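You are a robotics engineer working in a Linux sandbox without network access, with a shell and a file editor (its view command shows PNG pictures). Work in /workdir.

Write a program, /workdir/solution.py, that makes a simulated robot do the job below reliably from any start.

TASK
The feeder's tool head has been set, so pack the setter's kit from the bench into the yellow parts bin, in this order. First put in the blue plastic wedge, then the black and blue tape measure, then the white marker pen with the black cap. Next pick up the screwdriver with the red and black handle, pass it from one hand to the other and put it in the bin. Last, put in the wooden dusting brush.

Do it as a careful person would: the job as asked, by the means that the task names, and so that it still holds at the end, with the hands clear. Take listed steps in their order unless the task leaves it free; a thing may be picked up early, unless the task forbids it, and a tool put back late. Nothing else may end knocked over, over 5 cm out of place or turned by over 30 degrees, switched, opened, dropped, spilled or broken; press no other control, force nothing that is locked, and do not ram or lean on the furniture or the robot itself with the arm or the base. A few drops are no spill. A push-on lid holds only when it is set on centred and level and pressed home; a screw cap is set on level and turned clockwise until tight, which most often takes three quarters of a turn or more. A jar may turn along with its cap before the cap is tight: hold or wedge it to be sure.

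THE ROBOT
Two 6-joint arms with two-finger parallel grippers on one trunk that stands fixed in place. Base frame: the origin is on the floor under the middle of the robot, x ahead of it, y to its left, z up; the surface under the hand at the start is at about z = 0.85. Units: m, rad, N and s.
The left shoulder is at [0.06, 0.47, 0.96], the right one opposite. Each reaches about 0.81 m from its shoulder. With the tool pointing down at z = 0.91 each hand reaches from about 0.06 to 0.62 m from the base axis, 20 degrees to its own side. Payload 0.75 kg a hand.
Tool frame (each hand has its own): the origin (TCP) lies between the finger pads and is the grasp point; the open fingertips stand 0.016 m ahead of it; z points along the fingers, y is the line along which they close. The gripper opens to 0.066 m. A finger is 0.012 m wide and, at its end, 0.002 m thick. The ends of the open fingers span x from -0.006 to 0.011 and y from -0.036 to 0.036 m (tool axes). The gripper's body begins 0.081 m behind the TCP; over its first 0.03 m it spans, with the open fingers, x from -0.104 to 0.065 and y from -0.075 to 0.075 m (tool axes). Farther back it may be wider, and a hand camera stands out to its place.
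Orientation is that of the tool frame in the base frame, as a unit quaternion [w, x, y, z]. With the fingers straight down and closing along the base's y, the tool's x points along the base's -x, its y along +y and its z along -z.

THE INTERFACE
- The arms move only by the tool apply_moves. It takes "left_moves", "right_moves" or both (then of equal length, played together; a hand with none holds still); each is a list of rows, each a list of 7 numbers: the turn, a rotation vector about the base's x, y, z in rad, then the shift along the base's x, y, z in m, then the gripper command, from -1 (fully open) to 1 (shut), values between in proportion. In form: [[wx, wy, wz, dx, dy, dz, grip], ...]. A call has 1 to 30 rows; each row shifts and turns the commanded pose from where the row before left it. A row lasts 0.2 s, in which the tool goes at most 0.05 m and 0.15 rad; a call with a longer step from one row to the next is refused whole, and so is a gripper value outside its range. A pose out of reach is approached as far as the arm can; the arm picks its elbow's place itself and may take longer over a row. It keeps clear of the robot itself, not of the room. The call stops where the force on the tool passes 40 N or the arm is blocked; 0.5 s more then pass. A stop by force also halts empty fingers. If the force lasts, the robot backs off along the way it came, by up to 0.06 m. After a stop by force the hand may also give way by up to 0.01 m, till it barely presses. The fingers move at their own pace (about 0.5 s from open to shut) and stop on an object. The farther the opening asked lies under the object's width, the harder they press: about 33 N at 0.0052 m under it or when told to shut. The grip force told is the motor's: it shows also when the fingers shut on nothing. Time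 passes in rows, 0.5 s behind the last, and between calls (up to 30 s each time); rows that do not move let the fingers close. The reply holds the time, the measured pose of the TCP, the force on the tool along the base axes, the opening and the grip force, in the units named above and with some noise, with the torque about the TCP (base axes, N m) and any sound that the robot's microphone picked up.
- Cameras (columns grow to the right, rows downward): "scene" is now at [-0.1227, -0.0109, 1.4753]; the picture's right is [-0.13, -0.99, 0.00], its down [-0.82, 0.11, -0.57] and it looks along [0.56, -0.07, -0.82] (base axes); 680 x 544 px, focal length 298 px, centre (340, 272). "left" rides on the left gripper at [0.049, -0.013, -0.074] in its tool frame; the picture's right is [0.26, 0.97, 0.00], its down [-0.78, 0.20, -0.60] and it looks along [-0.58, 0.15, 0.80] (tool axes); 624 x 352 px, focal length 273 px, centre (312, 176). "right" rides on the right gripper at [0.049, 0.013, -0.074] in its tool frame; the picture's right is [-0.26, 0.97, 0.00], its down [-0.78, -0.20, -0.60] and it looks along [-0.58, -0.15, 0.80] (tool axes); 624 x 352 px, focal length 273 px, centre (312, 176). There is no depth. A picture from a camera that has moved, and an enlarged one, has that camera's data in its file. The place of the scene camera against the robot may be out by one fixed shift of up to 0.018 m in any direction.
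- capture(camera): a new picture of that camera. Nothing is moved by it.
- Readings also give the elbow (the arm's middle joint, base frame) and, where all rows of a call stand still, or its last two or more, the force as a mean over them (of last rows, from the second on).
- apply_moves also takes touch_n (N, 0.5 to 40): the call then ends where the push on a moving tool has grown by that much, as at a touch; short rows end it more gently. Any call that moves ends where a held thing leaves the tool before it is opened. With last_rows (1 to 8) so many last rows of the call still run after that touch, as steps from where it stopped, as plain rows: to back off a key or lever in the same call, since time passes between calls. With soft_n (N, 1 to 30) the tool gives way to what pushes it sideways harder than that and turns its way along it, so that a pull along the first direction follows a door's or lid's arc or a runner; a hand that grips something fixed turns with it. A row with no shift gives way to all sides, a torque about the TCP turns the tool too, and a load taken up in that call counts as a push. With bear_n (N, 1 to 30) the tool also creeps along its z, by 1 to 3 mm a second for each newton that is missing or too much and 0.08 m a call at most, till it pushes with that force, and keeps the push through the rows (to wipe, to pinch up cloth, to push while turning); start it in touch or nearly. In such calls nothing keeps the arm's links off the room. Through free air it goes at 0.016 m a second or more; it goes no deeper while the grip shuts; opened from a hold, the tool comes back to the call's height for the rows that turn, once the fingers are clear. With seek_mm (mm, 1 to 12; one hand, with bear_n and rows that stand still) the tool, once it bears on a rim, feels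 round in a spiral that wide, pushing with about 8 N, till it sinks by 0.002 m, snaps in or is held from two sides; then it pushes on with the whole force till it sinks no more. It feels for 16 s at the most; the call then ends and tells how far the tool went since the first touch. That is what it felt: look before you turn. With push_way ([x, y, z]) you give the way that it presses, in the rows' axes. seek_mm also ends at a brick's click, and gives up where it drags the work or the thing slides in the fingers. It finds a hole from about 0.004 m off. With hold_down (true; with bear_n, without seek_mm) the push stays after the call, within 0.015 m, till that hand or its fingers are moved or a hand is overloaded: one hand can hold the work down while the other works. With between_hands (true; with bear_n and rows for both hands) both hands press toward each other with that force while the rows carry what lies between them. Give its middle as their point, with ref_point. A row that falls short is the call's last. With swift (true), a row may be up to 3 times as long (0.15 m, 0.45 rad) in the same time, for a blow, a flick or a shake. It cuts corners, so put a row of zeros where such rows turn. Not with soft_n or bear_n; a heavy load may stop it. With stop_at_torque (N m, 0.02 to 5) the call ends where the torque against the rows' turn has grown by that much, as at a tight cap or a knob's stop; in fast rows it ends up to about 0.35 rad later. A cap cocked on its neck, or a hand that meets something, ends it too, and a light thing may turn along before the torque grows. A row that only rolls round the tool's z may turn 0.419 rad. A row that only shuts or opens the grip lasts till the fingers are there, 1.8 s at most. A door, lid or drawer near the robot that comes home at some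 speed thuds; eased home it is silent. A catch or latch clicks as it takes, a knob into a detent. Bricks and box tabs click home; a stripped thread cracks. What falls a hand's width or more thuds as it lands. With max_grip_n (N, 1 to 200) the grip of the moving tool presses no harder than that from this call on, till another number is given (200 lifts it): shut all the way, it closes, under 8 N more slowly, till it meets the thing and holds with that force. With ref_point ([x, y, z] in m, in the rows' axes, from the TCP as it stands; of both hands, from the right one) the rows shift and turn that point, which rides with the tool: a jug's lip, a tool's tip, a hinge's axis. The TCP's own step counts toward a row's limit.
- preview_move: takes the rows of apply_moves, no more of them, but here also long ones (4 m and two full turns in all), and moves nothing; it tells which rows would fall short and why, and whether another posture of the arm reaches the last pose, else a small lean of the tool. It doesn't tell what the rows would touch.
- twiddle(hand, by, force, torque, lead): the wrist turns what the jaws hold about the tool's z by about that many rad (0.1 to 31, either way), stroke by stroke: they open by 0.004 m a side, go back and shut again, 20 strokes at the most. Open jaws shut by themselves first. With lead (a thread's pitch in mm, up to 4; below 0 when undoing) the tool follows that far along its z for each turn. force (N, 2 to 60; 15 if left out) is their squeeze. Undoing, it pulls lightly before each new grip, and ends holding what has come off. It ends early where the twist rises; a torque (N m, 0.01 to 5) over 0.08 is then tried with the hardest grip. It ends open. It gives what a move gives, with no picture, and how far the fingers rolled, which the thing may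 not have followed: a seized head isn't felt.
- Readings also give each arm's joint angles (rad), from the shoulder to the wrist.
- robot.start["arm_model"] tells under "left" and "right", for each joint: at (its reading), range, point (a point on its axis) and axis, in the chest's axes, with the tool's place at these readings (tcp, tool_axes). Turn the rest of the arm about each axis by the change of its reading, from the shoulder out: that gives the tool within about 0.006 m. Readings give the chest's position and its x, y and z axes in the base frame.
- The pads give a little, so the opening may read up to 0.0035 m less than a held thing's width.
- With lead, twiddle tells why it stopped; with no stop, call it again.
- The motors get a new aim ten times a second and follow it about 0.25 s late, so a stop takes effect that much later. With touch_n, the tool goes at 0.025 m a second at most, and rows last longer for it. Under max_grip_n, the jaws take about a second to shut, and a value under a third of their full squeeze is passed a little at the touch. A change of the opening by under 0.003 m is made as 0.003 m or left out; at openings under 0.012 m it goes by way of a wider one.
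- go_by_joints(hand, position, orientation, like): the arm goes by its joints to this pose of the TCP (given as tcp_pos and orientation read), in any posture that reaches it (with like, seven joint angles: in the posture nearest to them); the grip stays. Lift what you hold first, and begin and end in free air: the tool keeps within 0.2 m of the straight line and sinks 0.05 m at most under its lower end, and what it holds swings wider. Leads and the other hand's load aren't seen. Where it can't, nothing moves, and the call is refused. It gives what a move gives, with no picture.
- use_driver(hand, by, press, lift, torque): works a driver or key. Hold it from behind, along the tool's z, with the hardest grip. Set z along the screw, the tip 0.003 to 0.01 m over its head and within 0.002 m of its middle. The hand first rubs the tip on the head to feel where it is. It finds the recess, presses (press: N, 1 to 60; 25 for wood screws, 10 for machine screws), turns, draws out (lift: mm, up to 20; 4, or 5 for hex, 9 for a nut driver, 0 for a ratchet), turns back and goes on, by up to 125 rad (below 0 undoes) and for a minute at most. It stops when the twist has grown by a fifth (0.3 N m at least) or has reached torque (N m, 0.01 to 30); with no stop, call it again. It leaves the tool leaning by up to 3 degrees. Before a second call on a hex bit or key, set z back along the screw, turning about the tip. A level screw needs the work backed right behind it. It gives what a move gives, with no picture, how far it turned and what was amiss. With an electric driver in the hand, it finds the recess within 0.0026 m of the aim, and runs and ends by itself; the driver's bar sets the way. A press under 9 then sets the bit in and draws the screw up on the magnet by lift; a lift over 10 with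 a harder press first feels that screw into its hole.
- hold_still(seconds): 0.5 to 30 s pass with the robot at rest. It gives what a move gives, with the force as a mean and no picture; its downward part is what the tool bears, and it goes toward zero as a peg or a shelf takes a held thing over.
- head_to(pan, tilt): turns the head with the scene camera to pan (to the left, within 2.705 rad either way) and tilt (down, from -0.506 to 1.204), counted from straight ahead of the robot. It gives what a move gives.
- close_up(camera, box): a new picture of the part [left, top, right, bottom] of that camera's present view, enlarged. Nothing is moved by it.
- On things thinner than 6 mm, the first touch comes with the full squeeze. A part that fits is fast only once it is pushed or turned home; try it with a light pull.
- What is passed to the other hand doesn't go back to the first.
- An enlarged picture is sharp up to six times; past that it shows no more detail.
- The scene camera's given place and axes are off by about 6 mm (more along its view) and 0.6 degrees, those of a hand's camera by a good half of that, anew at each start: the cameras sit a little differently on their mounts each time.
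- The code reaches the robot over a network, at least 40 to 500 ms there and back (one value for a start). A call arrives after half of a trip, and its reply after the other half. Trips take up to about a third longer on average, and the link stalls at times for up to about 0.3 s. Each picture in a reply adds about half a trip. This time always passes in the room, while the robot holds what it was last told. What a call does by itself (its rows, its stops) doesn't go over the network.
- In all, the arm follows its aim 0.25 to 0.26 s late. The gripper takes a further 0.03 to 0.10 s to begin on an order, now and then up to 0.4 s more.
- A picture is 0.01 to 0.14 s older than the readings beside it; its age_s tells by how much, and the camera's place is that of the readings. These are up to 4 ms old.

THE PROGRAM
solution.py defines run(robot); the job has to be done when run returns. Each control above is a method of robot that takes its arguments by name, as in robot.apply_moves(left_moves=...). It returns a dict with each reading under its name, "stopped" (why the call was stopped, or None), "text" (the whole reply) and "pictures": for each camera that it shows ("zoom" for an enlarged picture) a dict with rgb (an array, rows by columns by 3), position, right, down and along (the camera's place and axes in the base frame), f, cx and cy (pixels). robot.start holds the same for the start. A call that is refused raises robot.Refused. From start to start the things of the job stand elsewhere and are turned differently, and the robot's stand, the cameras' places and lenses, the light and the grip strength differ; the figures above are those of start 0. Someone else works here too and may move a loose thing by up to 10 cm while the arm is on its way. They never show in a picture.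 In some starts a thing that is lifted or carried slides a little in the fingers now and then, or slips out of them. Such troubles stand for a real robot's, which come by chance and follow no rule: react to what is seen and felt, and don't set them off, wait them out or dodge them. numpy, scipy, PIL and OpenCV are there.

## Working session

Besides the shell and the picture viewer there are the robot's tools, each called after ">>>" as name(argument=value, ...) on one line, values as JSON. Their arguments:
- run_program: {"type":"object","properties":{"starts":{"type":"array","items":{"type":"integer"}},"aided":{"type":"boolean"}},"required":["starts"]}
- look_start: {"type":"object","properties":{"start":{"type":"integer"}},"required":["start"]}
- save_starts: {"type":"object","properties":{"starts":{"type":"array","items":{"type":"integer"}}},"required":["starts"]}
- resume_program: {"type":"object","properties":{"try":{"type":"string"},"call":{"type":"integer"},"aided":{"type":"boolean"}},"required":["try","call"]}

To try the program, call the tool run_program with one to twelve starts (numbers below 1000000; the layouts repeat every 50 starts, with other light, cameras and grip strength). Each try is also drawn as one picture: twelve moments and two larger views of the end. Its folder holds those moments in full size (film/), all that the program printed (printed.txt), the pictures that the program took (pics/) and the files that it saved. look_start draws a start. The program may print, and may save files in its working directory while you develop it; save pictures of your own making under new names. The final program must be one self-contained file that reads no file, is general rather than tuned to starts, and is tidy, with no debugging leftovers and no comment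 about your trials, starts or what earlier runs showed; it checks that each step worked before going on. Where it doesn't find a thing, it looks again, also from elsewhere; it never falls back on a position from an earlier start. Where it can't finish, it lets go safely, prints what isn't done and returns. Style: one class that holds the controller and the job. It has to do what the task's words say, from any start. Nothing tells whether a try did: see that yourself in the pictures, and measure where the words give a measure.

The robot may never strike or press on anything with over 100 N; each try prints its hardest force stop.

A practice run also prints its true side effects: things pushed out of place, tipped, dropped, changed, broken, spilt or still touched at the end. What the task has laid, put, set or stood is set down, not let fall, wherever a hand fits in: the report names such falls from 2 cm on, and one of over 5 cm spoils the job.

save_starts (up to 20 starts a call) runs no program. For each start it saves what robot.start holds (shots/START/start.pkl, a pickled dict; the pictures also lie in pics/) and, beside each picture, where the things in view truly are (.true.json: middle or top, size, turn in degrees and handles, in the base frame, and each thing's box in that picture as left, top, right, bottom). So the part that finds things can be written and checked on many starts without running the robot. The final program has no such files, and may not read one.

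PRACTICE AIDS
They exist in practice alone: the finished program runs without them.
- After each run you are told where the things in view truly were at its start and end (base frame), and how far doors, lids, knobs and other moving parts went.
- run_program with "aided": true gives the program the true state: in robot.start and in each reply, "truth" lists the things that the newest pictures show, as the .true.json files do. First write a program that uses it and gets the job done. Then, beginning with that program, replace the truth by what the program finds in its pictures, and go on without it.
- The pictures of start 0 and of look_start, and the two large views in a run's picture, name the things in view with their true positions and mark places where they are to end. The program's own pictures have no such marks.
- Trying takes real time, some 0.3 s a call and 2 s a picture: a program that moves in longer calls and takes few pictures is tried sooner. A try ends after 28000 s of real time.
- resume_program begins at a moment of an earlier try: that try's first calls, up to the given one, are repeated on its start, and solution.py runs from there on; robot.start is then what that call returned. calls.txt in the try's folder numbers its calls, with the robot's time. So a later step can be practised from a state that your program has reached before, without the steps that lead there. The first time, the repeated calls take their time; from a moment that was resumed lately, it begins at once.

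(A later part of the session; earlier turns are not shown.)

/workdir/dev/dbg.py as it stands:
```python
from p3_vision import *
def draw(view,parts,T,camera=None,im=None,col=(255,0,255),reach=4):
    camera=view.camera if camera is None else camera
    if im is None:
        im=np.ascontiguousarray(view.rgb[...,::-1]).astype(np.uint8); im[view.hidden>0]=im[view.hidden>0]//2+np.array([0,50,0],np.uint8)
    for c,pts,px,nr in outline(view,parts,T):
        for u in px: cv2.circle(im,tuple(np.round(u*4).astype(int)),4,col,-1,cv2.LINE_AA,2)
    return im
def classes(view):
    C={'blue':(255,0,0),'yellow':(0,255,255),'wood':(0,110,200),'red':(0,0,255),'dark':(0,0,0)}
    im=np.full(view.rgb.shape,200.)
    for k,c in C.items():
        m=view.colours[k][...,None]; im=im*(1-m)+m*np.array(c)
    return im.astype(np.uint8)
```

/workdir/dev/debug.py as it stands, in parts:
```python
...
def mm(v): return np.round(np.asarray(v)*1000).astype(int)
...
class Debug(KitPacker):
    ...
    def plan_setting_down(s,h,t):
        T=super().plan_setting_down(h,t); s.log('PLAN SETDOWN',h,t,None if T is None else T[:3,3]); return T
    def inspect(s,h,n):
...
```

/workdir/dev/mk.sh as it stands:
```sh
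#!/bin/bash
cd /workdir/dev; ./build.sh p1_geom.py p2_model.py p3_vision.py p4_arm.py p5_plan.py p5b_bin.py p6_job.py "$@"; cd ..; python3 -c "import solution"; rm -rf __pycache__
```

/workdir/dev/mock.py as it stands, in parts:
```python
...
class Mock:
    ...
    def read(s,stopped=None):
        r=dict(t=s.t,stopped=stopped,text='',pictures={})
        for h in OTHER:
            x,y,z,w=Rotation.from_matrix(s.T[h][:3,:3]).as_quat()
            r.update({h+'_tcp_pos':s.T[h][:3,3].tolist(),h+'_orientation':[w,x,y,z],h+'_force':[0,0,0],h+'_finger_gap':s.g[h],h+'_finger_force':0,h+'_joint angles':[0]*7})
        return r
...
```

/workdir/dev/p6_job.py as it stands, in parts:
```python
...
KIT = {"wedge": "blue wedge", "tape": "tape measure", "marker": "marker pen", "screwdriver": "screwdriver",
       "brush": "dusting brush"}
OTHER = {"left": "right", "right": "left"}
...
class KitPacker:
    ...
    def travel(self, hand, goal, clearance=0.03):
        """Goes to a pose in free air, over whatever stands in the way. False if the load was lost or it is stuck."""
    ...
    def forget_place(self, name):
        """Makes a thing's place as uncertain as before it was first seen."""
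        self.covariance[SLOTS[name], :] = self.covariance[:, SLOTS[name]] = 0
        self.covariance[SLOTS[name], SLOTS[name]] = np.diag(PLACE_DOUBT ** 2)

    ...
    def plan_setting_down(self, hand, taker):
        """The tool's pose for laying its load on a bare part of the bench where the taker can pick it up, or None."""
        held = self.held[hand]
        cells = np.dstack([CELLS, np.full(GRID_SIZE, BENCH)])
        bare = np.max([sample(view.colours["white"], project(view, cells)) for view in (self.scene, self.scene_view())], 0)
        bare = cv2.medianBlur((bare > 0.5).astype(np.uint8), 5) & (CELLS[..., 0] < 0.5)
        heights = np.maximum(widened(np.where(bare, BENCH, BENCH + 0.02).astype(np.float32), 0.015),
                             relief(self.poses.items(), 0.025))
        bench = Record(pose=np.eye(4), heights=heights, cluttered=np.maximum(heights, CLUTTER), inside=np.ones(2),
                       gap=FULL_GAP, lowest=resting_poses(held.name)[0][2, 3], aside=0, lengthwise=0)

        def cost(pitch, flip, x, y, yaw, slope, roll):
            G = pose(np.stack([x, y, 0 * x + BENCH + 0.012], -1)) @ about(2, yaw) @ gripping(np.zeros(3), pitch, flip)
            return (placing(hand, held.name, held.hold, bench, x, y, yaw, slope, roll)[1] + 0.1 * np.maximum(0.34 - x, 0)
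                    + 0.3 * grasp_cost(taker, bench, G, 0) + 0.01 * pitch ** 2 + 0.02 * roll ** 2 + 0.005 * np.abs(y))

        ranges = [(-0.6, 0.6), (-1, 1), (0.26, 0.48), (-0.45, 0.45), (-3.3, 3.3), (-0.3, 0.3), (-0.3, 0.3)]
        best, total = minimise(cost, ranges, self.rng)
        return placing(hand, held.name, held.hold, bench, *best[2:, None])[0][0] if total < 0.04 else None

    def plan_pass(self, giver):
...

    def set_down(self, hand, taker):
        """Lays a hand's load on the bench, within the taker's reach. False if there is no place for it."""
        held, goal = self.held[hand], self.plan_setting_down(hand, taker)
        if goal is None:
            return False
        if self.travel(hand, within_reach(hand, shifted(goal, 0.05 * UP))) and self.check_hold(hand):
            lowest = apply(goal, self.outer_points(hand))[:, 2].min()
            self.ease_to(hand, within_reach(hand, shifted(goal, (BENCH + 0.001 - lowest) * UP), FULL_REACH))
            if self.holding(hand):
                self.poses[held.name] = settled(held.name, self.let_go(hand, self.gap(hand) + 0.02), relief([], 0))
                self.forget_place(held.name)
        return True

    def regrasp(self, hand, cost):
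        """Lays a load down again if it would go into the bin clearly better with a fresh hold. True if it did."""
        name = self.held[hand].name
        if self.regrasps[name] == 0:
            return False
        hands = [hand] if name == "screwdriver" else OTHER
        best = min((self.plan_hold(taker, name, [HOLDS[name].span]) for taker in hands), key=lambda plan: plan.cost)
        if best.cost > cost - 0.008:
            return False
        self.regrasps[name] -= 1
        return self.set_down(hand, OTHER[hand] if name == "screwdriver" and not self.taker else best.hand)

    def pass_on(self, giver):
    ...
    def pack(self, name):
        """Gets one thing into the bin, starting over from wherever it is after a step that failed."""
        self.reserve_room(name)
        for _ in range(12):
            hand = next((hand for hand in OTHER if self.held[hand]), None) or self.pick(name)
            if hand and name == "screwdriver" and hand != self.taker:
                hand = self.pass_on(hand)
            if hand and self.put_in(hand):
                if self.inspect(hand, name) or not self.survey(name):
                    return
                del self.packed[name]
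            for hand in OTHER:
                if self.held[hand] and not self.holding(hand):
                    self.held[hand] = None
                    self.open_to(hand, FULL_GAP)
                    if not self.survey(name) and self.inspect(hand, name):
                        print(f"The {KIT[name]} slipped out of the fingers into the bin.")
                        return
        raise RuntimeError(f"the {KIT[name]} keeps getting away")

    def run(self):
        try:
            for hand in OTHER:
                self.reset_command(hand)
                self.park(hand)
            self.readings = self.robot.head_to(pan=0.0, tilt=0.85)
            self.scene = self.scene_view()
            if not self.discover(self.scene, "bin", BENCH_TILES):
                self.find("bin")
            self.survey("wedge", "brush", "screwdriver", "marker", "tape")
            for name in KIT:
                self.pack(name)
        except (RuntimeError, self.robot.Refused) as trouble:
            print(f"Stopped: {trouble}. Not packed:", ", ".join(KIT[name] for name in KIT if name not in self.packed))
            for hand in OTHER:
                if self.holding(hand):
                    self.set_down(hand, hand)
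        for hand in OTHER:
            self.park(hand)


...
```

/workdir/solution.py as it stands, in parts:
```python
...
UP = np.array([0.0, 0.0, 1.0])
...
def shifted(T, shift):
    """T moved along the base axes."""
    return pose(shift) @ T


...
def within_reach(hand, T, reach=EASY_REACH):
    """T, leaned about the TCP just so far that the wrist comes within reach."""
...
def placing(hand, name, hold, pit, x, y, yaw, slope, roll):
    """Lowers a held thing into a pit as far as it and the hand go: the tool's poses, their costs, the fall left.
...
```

```bash
cd /workdir/dev; python3 - <<'E'
s=open('p6_job.py').read()
s=s.replace('''        """The tool's pose for laying its load on a bare part of the bench where the taker can pick it up, or None."""''',
'''        """The tool's pose for laying its load on a bare part of the bench where the taker can pick it up."""''')
s=s.replace('''        return placing(hand, held.name, held.hold, bench, *best[2:, None])[0][0] if total < 0.04 else None
''','''        return Record(hand=hand, goal=placing(hand, held.name, held.hold, bench, *best[2:, None])[0][0], cost=total)
''')
a=s.index("    def set_down(self"); b=s.index("        if self.travel(hand, within_reach(hand, shifted(goal, 0.05 * UP)))")
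s=s[:a]+'''    def set_down(self, plan):
        """Lays a hand's load on the bench."""
        hand, goal, held = plan.hand, plan.goal, self.held[plan.hand]
'''+s[b:]
s=s.replace('''                self.forget_place(held.name)
        return True
''','''                self.forget_place(held.name)
''')
s=s.replace('''        return self.set_down(hand, OTHER[hand] if name == "screwdriver" and not self.taker else best.hand)
''','''        plan = self.plan_setting_down(hand, OTHER[hand] if name == "screwdriver" and not self.taker else best.hand)
        if plan.cost > 0.04:
            return False
        self.set_down(plan)
        return True
''')
s=s.replace("                    self.set_down(hand, hand)\n","                    self.set_down(self.plan_setting_down(hand, hand))\n")
s=s.replace('''                        print(f"The {KIT[name]} slipped out of the fingers into the bin.")
''','''                        early = " before it was passed" if name == "screwdriver" and not self.taker else ""
                        print(f"The {KIT[name]} slipped out of the fingers into the bin{early}.")
''')
open('p6_job.py','w').write(s)
s=open('debug.py').read()
s=s.replace("None if T is None else T[:3,3])","T.goal[:3,3],'c',mm(T.cost))")
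open('debug.py','w').write(s)
E
./mk.sh debug.py; cp ../solution.py ../tmp/sol_029.py; (time python3 mock.py 13) 2>&1 | tail -5
```

```text
['13'] | wed:putl bench fall1 | wed:putr bin fall19 | tap:putr bin fall1 | mar:putl bench fall0 | mar:putr bin fall2 | scr:putl bin fall22 | bru:putl bench fall1 | bru:putr bin fall0

real	1m44.217s
user	1m40.707s
sys	0m5.354s
```

>>> run_program(starts=[20,21,22,23,24,25,26,27], aided=true)

```text
start 20: the program ran to its end; ended at 717 s after 471 calls; force stops 0; side effects: cross screwdriver was let fall 3 cm into its place; picture: runs/029_start20/film.png
truly, at the start (base frame, m): pile wedge middle [0.51, 0.334, 0.861], turned -90.0 degrees; parts bin middle [0.525, -0.025, 0.912], turned 122.0 degrees; tape measure middle [0.366, -0.312, 0.883], turned -17.0 degrees; marker pen middle [0.359, 0.356, 0.859], turned -166.0 degrees; cross screwdriver middle [0.55, -0.3, 0.865], turned -90.0 degrees; dusting brush middle [0.69, 0.402, 0.873], turned -179.0 degrees
truly, at the end (base frame, m): pile wedge middle [0.504, -0.057, 0.865], turned 33.0 degrees; parts bin middle [0.526, -0.026, 0.912], turned 122.0 degrees; tape measure middle [0.562, 0.032, 0.881], turned 131.0 degrees; cross screwdriver middle [0.544, -0.073, 0.867], turned 37.0 degrees; dusting brush middle [0.509, -0.051, 0.901], turned -171.0 degrees
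packed 5 pick 9 lost 0 setdown 4 stop: 0 cpu 134

start 21: the program ran to its end; ended at 554 s after 309 calls; force stops 0; side effects: none; picture: runs/029_start21/film.png
truly, at the start (base frame, m): pile wedge middle [0.53, 0.325, 0.861], turned 146.0 degrees; parts bin middle [0.427, 0.036, 0.912], turned -171.0 degrees; tape measure middle [0.323, -0.274, 0.883], turned 33.0 degrees; marker pen middle [0.382, 0.353, 0.859], turned 81.0 degrees; cross screwdriver middle [0.564, -0.181, 0.865], turned 173.0 degrees; dusting brush middle [0.612, 0.183, 0.873], turned 9.0 degrees
truly, at the end (base frame, m): pile wedge middle [0.433, 0.069, 0.865], turned 99.0 degrees; parts bin middle [0.429, 0.035, 0.912], turned -171.0 degrees; tape measure middle [0.46, -0.027, 0.888], turned -81.0 degrees; marker pen middle [0.429, 0.026, 0.87], turned -136.0 degrees; cross screwdriver middle [0.415, 0.026, 0.879], turned -97.0 degrees; dusting brush middle [0.421, 0.0, 0.909], turned -93.0 degrees
packed 5 pick 5 lost 0 setdown 0 stop: 0 cpu 92

start 22: the program ran to its end; ended at 100 s after 31 calls; force stops 0; side effects: none; picture: runs/029_start22/film.png
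truly, at the start (base frame, m): pile wedge middle [0.551, 0.147, 0.861], turned -149.0 degrees; parts bin middle [0.38, 0.027, 0.912], turned 7.0 degrees; tape measure middle [0.375, -0.325, 0.883], turned -93.0 degrees; marker pen middle [0.49, 0.309, 0.859], turned -74.0 degrees; cross screwdriver middle [0.555, -0.336, 0.865], turned 97.0 degrees; dusting brush middle [0.6, 0.29, 0.873], turned -78.0 degrees
truly, at the end (base frame, m): pile wedge middle [0.551, 0.147, 0.861], turned -149.0 degrees; parts bin middle [0.38, 0.027, 0.912], turned 7.0 degrees; tape measure middle [0.375, -0.325, 0.883], turned -93.0 degrees; marker pen middle [0.49, 0.309, 0.859], turned -74.0 degrees; cross screwdriver middle [0.555, -0.336, 0.865], turned 97.0 degrees; dusting brush middle [0.6, 0.29, 0.873], turned -78.0 degrees
Stopped: neither hand can get at the blue wedge. Not packed: blue wedge, tape measure, marker pen, screwdriver, dusting brush
packed 0 pick 2 lost 0 setdown 0 stop: 0 cpu 44

start 23: the program ran to its end; ended at 700 s after 402 calls; force stops 0; side effects: none; picture: runs/029_start23/film.png
truly, at the start (base frame, m): pile wedge middle [0.522, 0.34, 0.861], turned -106.0 degrees; parts bin middle [0.527, 0.068, 0.912], turned -88.0 degrees; tape measure middle [0.475, -0.081, 0.883], turned 83.0 degrees; marker pen middle [0.407, 0.372, 0.859], turned 128.0 degrees; cross screwdriver middle [0.55, -0.25, 0.865], turned -90.0 degrees; dusting brush middle [0.62, 0.363, 0.873], turned 69.0 degrees
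truly, at the end (base frame, m): pile wedge middle [0.492, 0.088, 0.865], turned 173.0 degrees; parts bin middle [0.526, 0.065, 0.912], turned -87.0 degrees; tape measure middle [0.474, 0.026, 0.89], turned 5.0 degrees; marker pen middle [0.528, 0.065, 0.872], turned -33.0 degrees; cross screwdriver middle [0.54, 0.09, 0.886], turned 20.0 degrees; dusting brush middle [0.576, 0.072, 0.897], turned -132.0 degrees
packed 5 pick 9 lost 0 setdown 2 stop: 2 cpu 106

start 24: the program ran to its end; ended at 706 s after 473 calls; force stops 0; side effects: cross screwdriver was let fall 3 cm into its place; picture: runs/029_start24/film.png
truly, at the start (base frame, m): pile wedge middle [0.477, 0.384, 0.861], turned 116.0 degrees; parts bin middle [0.563, -0.051, 0.912], turned -6.0 degrees; tape measure middle [0.363, -0.165, 0.883], turned 26.0 degrees; marker pen middle [0.527, 0.233, 0.859], turned -116.0 degrees; cross screwdriver middle [0.52, -0.315, 0.865], turned -66.0 degrees; dusting brush middle [0.634, 0.317, 0.873], turned -97.0 degrees
truly, at the end (base frame, m): parts bin middle [0.563, -0.051, 0.912], turned -5.0 degrees; tape measure middle [0.588, -0.119, 0.887], turned 46.0 degrees; cross screwdriver middle [0.584, -0.047, 0.881], turned -112.0 degrees; dusting brush middle [0.563, -0.079, 0.904], turned -153.0 degrees
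truly, parts that move: spray bottle trigger turns from 0 (shut) to 20 (open) degrees: -0 at the start, -0 to -0 on the way, -0 at the end
packed 5 pick 11 lost 0 setdown 4 stop: 0 cpu 138

start 25: the program ran to its end; ended at 565 s after 349 calls; force stops 0; side effects: none; picture: runs/029_start25/film.png
truly, at the start (base frame, m): pile wedge middle [0.413, 0.182, 0.861], turned 34.0 degrees; parts bin middle [0.494, -0.048, 0.912], turned 177.0 degrees; tape measure middle [0.279, -0.194, 0.883], turned -119.0 degrees; marker pen middle [0.398, 0.374, 0.859], turned 40.0 degrees; cross screwdriver middle [0.436, -0.308, 0.865], turned -93.0 degrees; dusting brush middle [0.544, 0.303, 0.873], turned 80.0 degrees; pile ticket middle [0.53, -0.3, 0.85], its own corners [[0.49, -0.238, 0.85], [0.494, -0.365, 0.85], [0.57, -0.362, 0.851], [0.566, -0.235, 0.85]], 100% lying open
truly, at the end (base frame, m): pile wedge middle [0.501, 0.003, 0.865], turned -43.0 degrees; parts bin middle [0.495, -0.049, 0.912], turned 177.0 degrees; tape measure middle [0.519, -0.107, 0.887], turned -5.0 degrees; marker pen middle [0.491, -0.016, 0.878], turned -24.0 degrees; dusting brush middle [0.466, -0.08, 0.897], turned -110.0 degrees; pile ticket middle [0.53, -0.45, 0.85], its own corners [[0.495, -0.385, 0.85], [0.489, -0.512, 0.85], [0.565, -0.516, 0.85], [0.571, -0.389, 0.851]], 100% lying open; wiping cloth middle [0.567, 0.548, 0.851], its own corners [[0.461, 0.668, 0.851], [0.464, 0.431, 0.851], [0.665, 0.431, 0.851], [0.662, 0.668, 0.851]], 100% lying open; ticket pad middle [0.55, -0.62, 0.855], turned -86.0 degrees; pile ticket middle [0.53, -0.3, 0.85], its own corners [[0.49, -0.238, 0.85], [0.494, -0.365, 0.85], [0.57, -0.362, 0.851],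 [0.566, -0.235, 0.85]], 100% lying open
packed 5 pick 7 lost 0 setdown 1 stop: 0 cpu 103

start 26: the program ran to its end; ended at 647 s after 342 calls; force stops 0; side effects: none; picture: runs/029_start26/film.png
truly, at the start (base frame, m): pile wedge middle [0.415, 0.367, 0.861], turned -134.0 degrees; parts bin middle [0.355, 0.067, 0.912], turned 30.0 degrees; tape measure middle [0.399, -0.31, 0.883], turned 7.0 degrees; marker pen middle [0.313, 0.24, 0.859], turned 6.0 degrees; cross screwdriver middle [0.486, -0.364, 0.865], turned 92.0 degrees; dusting brush middle [0.607, 0.16, 0.873], turned 101.0 degrees
truly, at the end (base frame, m): pile wedge middle [0.382, 0.037, 0.865], turned 121.0 degrees; parts bin middle [0.353, 0.067, 0.912], turned 30.0 degrees; tape measure middle [0.33, 0.132, 0.87], turned -150.0 degrees; marker pen middle [0.301, 0.04, 0.862], turned 120.0 degrees; cross screwdriver middle [0.328, 0.041, 0.87], turned 128.0 degrees; dusting brush middle [0.388, 0.035, 0.891], turned 154.0 degrees
packed 5 pick 7 lost 1 setdown 0 stop: 2 cpu 90

start 27: the program ran to its end; ended at 623 s after 411 calls; force stops 0; side effects: cross screwdriver was let fall 3 cm into its place; picture: runs/029_start27/film.png
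truly, at the start (base frame, m): pile wedge middle [0.434, 0.116, 0.861], turned 84.0 degrees; parts bin middle [0.527, -0.09, 0.912], turned -68.0 degrees; tape measure middle [0.307, -0.352, 0.883], turned -76.0 degrees; marker pen middle [0.33, 0.373, 0.859], turned 96.0 degrees; cross screwdriver middle [0.505, -0.332, 0.865], turned 85.0 degrees; dusting brush middle [0.581, 0.293, 0.873], turned 79.0 degrees
truly, at the end (base frame, m): pile wedge middle [0.482, -0.111, 0.865], turned -24.0 degrees; parts bin middle [0.527, -0.091, 0.912], turned -68.0 degrees; tape measure middle [0.576, -0.1, 0.882], turned 112.0 degrees; cross screwdriver middle [0.519, -0.1, 0.889], turned 52.0 degrees; dusting brush middle [0.48, -0.081, 0.892], turned 40.0 degrees
packed 5 pick 9 lost 0 setdown 3 stop: 0 cpu 122
```

```bash
cd /workdir; cut -c1-125 runs/029_start22/log.txt | grep -v 'discover.*False' | head -70; cd dev; python3 sv.py 029_start22 1,7,8,9 2 560
```

```text
  6   9.3 view 0 scene
  6   9.3   fuse bin q0.96 sh1.00 chi0  err [21  2] 0.2
  6   9.3   discover bin True
  6   9.3 SURVEY wedge brush screwdriver marker tape
  7   9.3 view 1 scene
  7   9.3   fuse bin q0.99 sh0.92 chi0  err [21  2] -0.0
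  7   9.3   fuse wedge q0.66 sh1.00 chi0  err [-314  382] 26.3
  7   9.3   discover wedge True
  7   9.3   fuse brush q0.97 sh1.00 chi0  err [23  7] -0.3
  7   9.3   discover brush True
  7   9.3   fuse marker q0.86 sh1.00 chi0  err [22  6] -1.8
  7   9.3   discover marker True
  8   9.3 view 2 scene
  8   9.3   fuse bin q0.96 sh0.67 chi0  err [20  1] 0.2
  8   9.3   fuse screwdriver q0.87 sh1.00 chi0  err [15  4] -0.0
  8   9.3   discover screwdriver True
  8   9.3   fuse tape q0.95 sh1.00 chi0  err [18  0] 1.6
  8   9.3   discover tape True
  8   9.3 PLAN hold left screwdriver c12 fall 9 at -55
  8   9.3 PLAN hold left tape c27 fall 16 at 0
  8   9.3 PLAN hold right tape c28 fall 15 at 1
  8   9.3 PICK wedge
  8   9.3 PLAN grasp left wedge c27 True [25] [3.9 0.2] [26 23] [90.  -4.9 -8.2]
 11  47.8 view 3 left
 11  47.8   fuse bin q0.93 sh0.95 chi3  err [15  2] -0.2
 11  47.8   fuse marker q0.80 sh1.00 chi1  err [19  6] -0.4
 14  58.7 view 4 left
 14  58.7   fuse bin q0.99 sh0.82 chi3  err [10 -5] -0.1
 14  58.7   fuse marker q1.00 sh0.77 chi1  err [14 -3] -0.9
 14  58.7   fuse tape q0.96 sh0.44 chi0  err [ 8 -6] -0.2
 17  68.0 view 5 left
 17  68.0   fuse bin q0.98 sh0.78 chi2  err [ 9 -4] -0.4
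 17  68.0   fuse brush q0.93 sh0.36 chi0  err [12 -4] -0.0
 17  68.0   fuse marker q1.00 sh0.71 chi0  err [14 -4] -1.1
 20  74.2 view 6 scene
 20  74.2   fuse bin q0.89 sh1.00 chi1  err [ 8 -4] -0.3
 21  74.2 view 7 left
 23  78.1 view 8 left
 26  87.8 view 9 left
 28  90.8 view 10 left
 28  90.8 PICK wedge
 28  90.8 FIND wedge
 28  90.8 SURVEY wedge
 30  94.6 view 11 scene
 30  94.6   fuse bin q0.99 sh0.92 chi0  err [ 8 -4] -0.2
 30  94.6   fuse brush q0.97 sh1.00 chi0  err [11 -4] 0.2
 30  94.6   fuse marker q0.86 sh1.00 chi0  err [12 -4] -0.6
 31  94.6 view 12 scene
 31  94.6   fuse bin q0.96 sh0.67 chi0  err [ 9 -4] -0.1
 31  94.6   fuse screwdriver q0.85 sh1.00 chi0  err [ 2 -2] -0.3
 31  94.6   fuse tape q0.93 sh1.00 chi0  err [ 7 -5] -0.1
 31  94.6   fuse wedge q0.62 sh1.00 chi0  err [ 212 -610] 59.3
 31  94.6   discover wedge True
 31  94.6 PLAN grasp right wedge c925 False [20] [ -0.1 -25.8] [] []
 31  94.6 errors [ 1.2  0.3 -0.3 -3.2 -1.8 -1.8  0.   0.   0.   0.   0.   0. ] [ 0  8 -1] mount {'left': np.float64(1.0), 'ri
```

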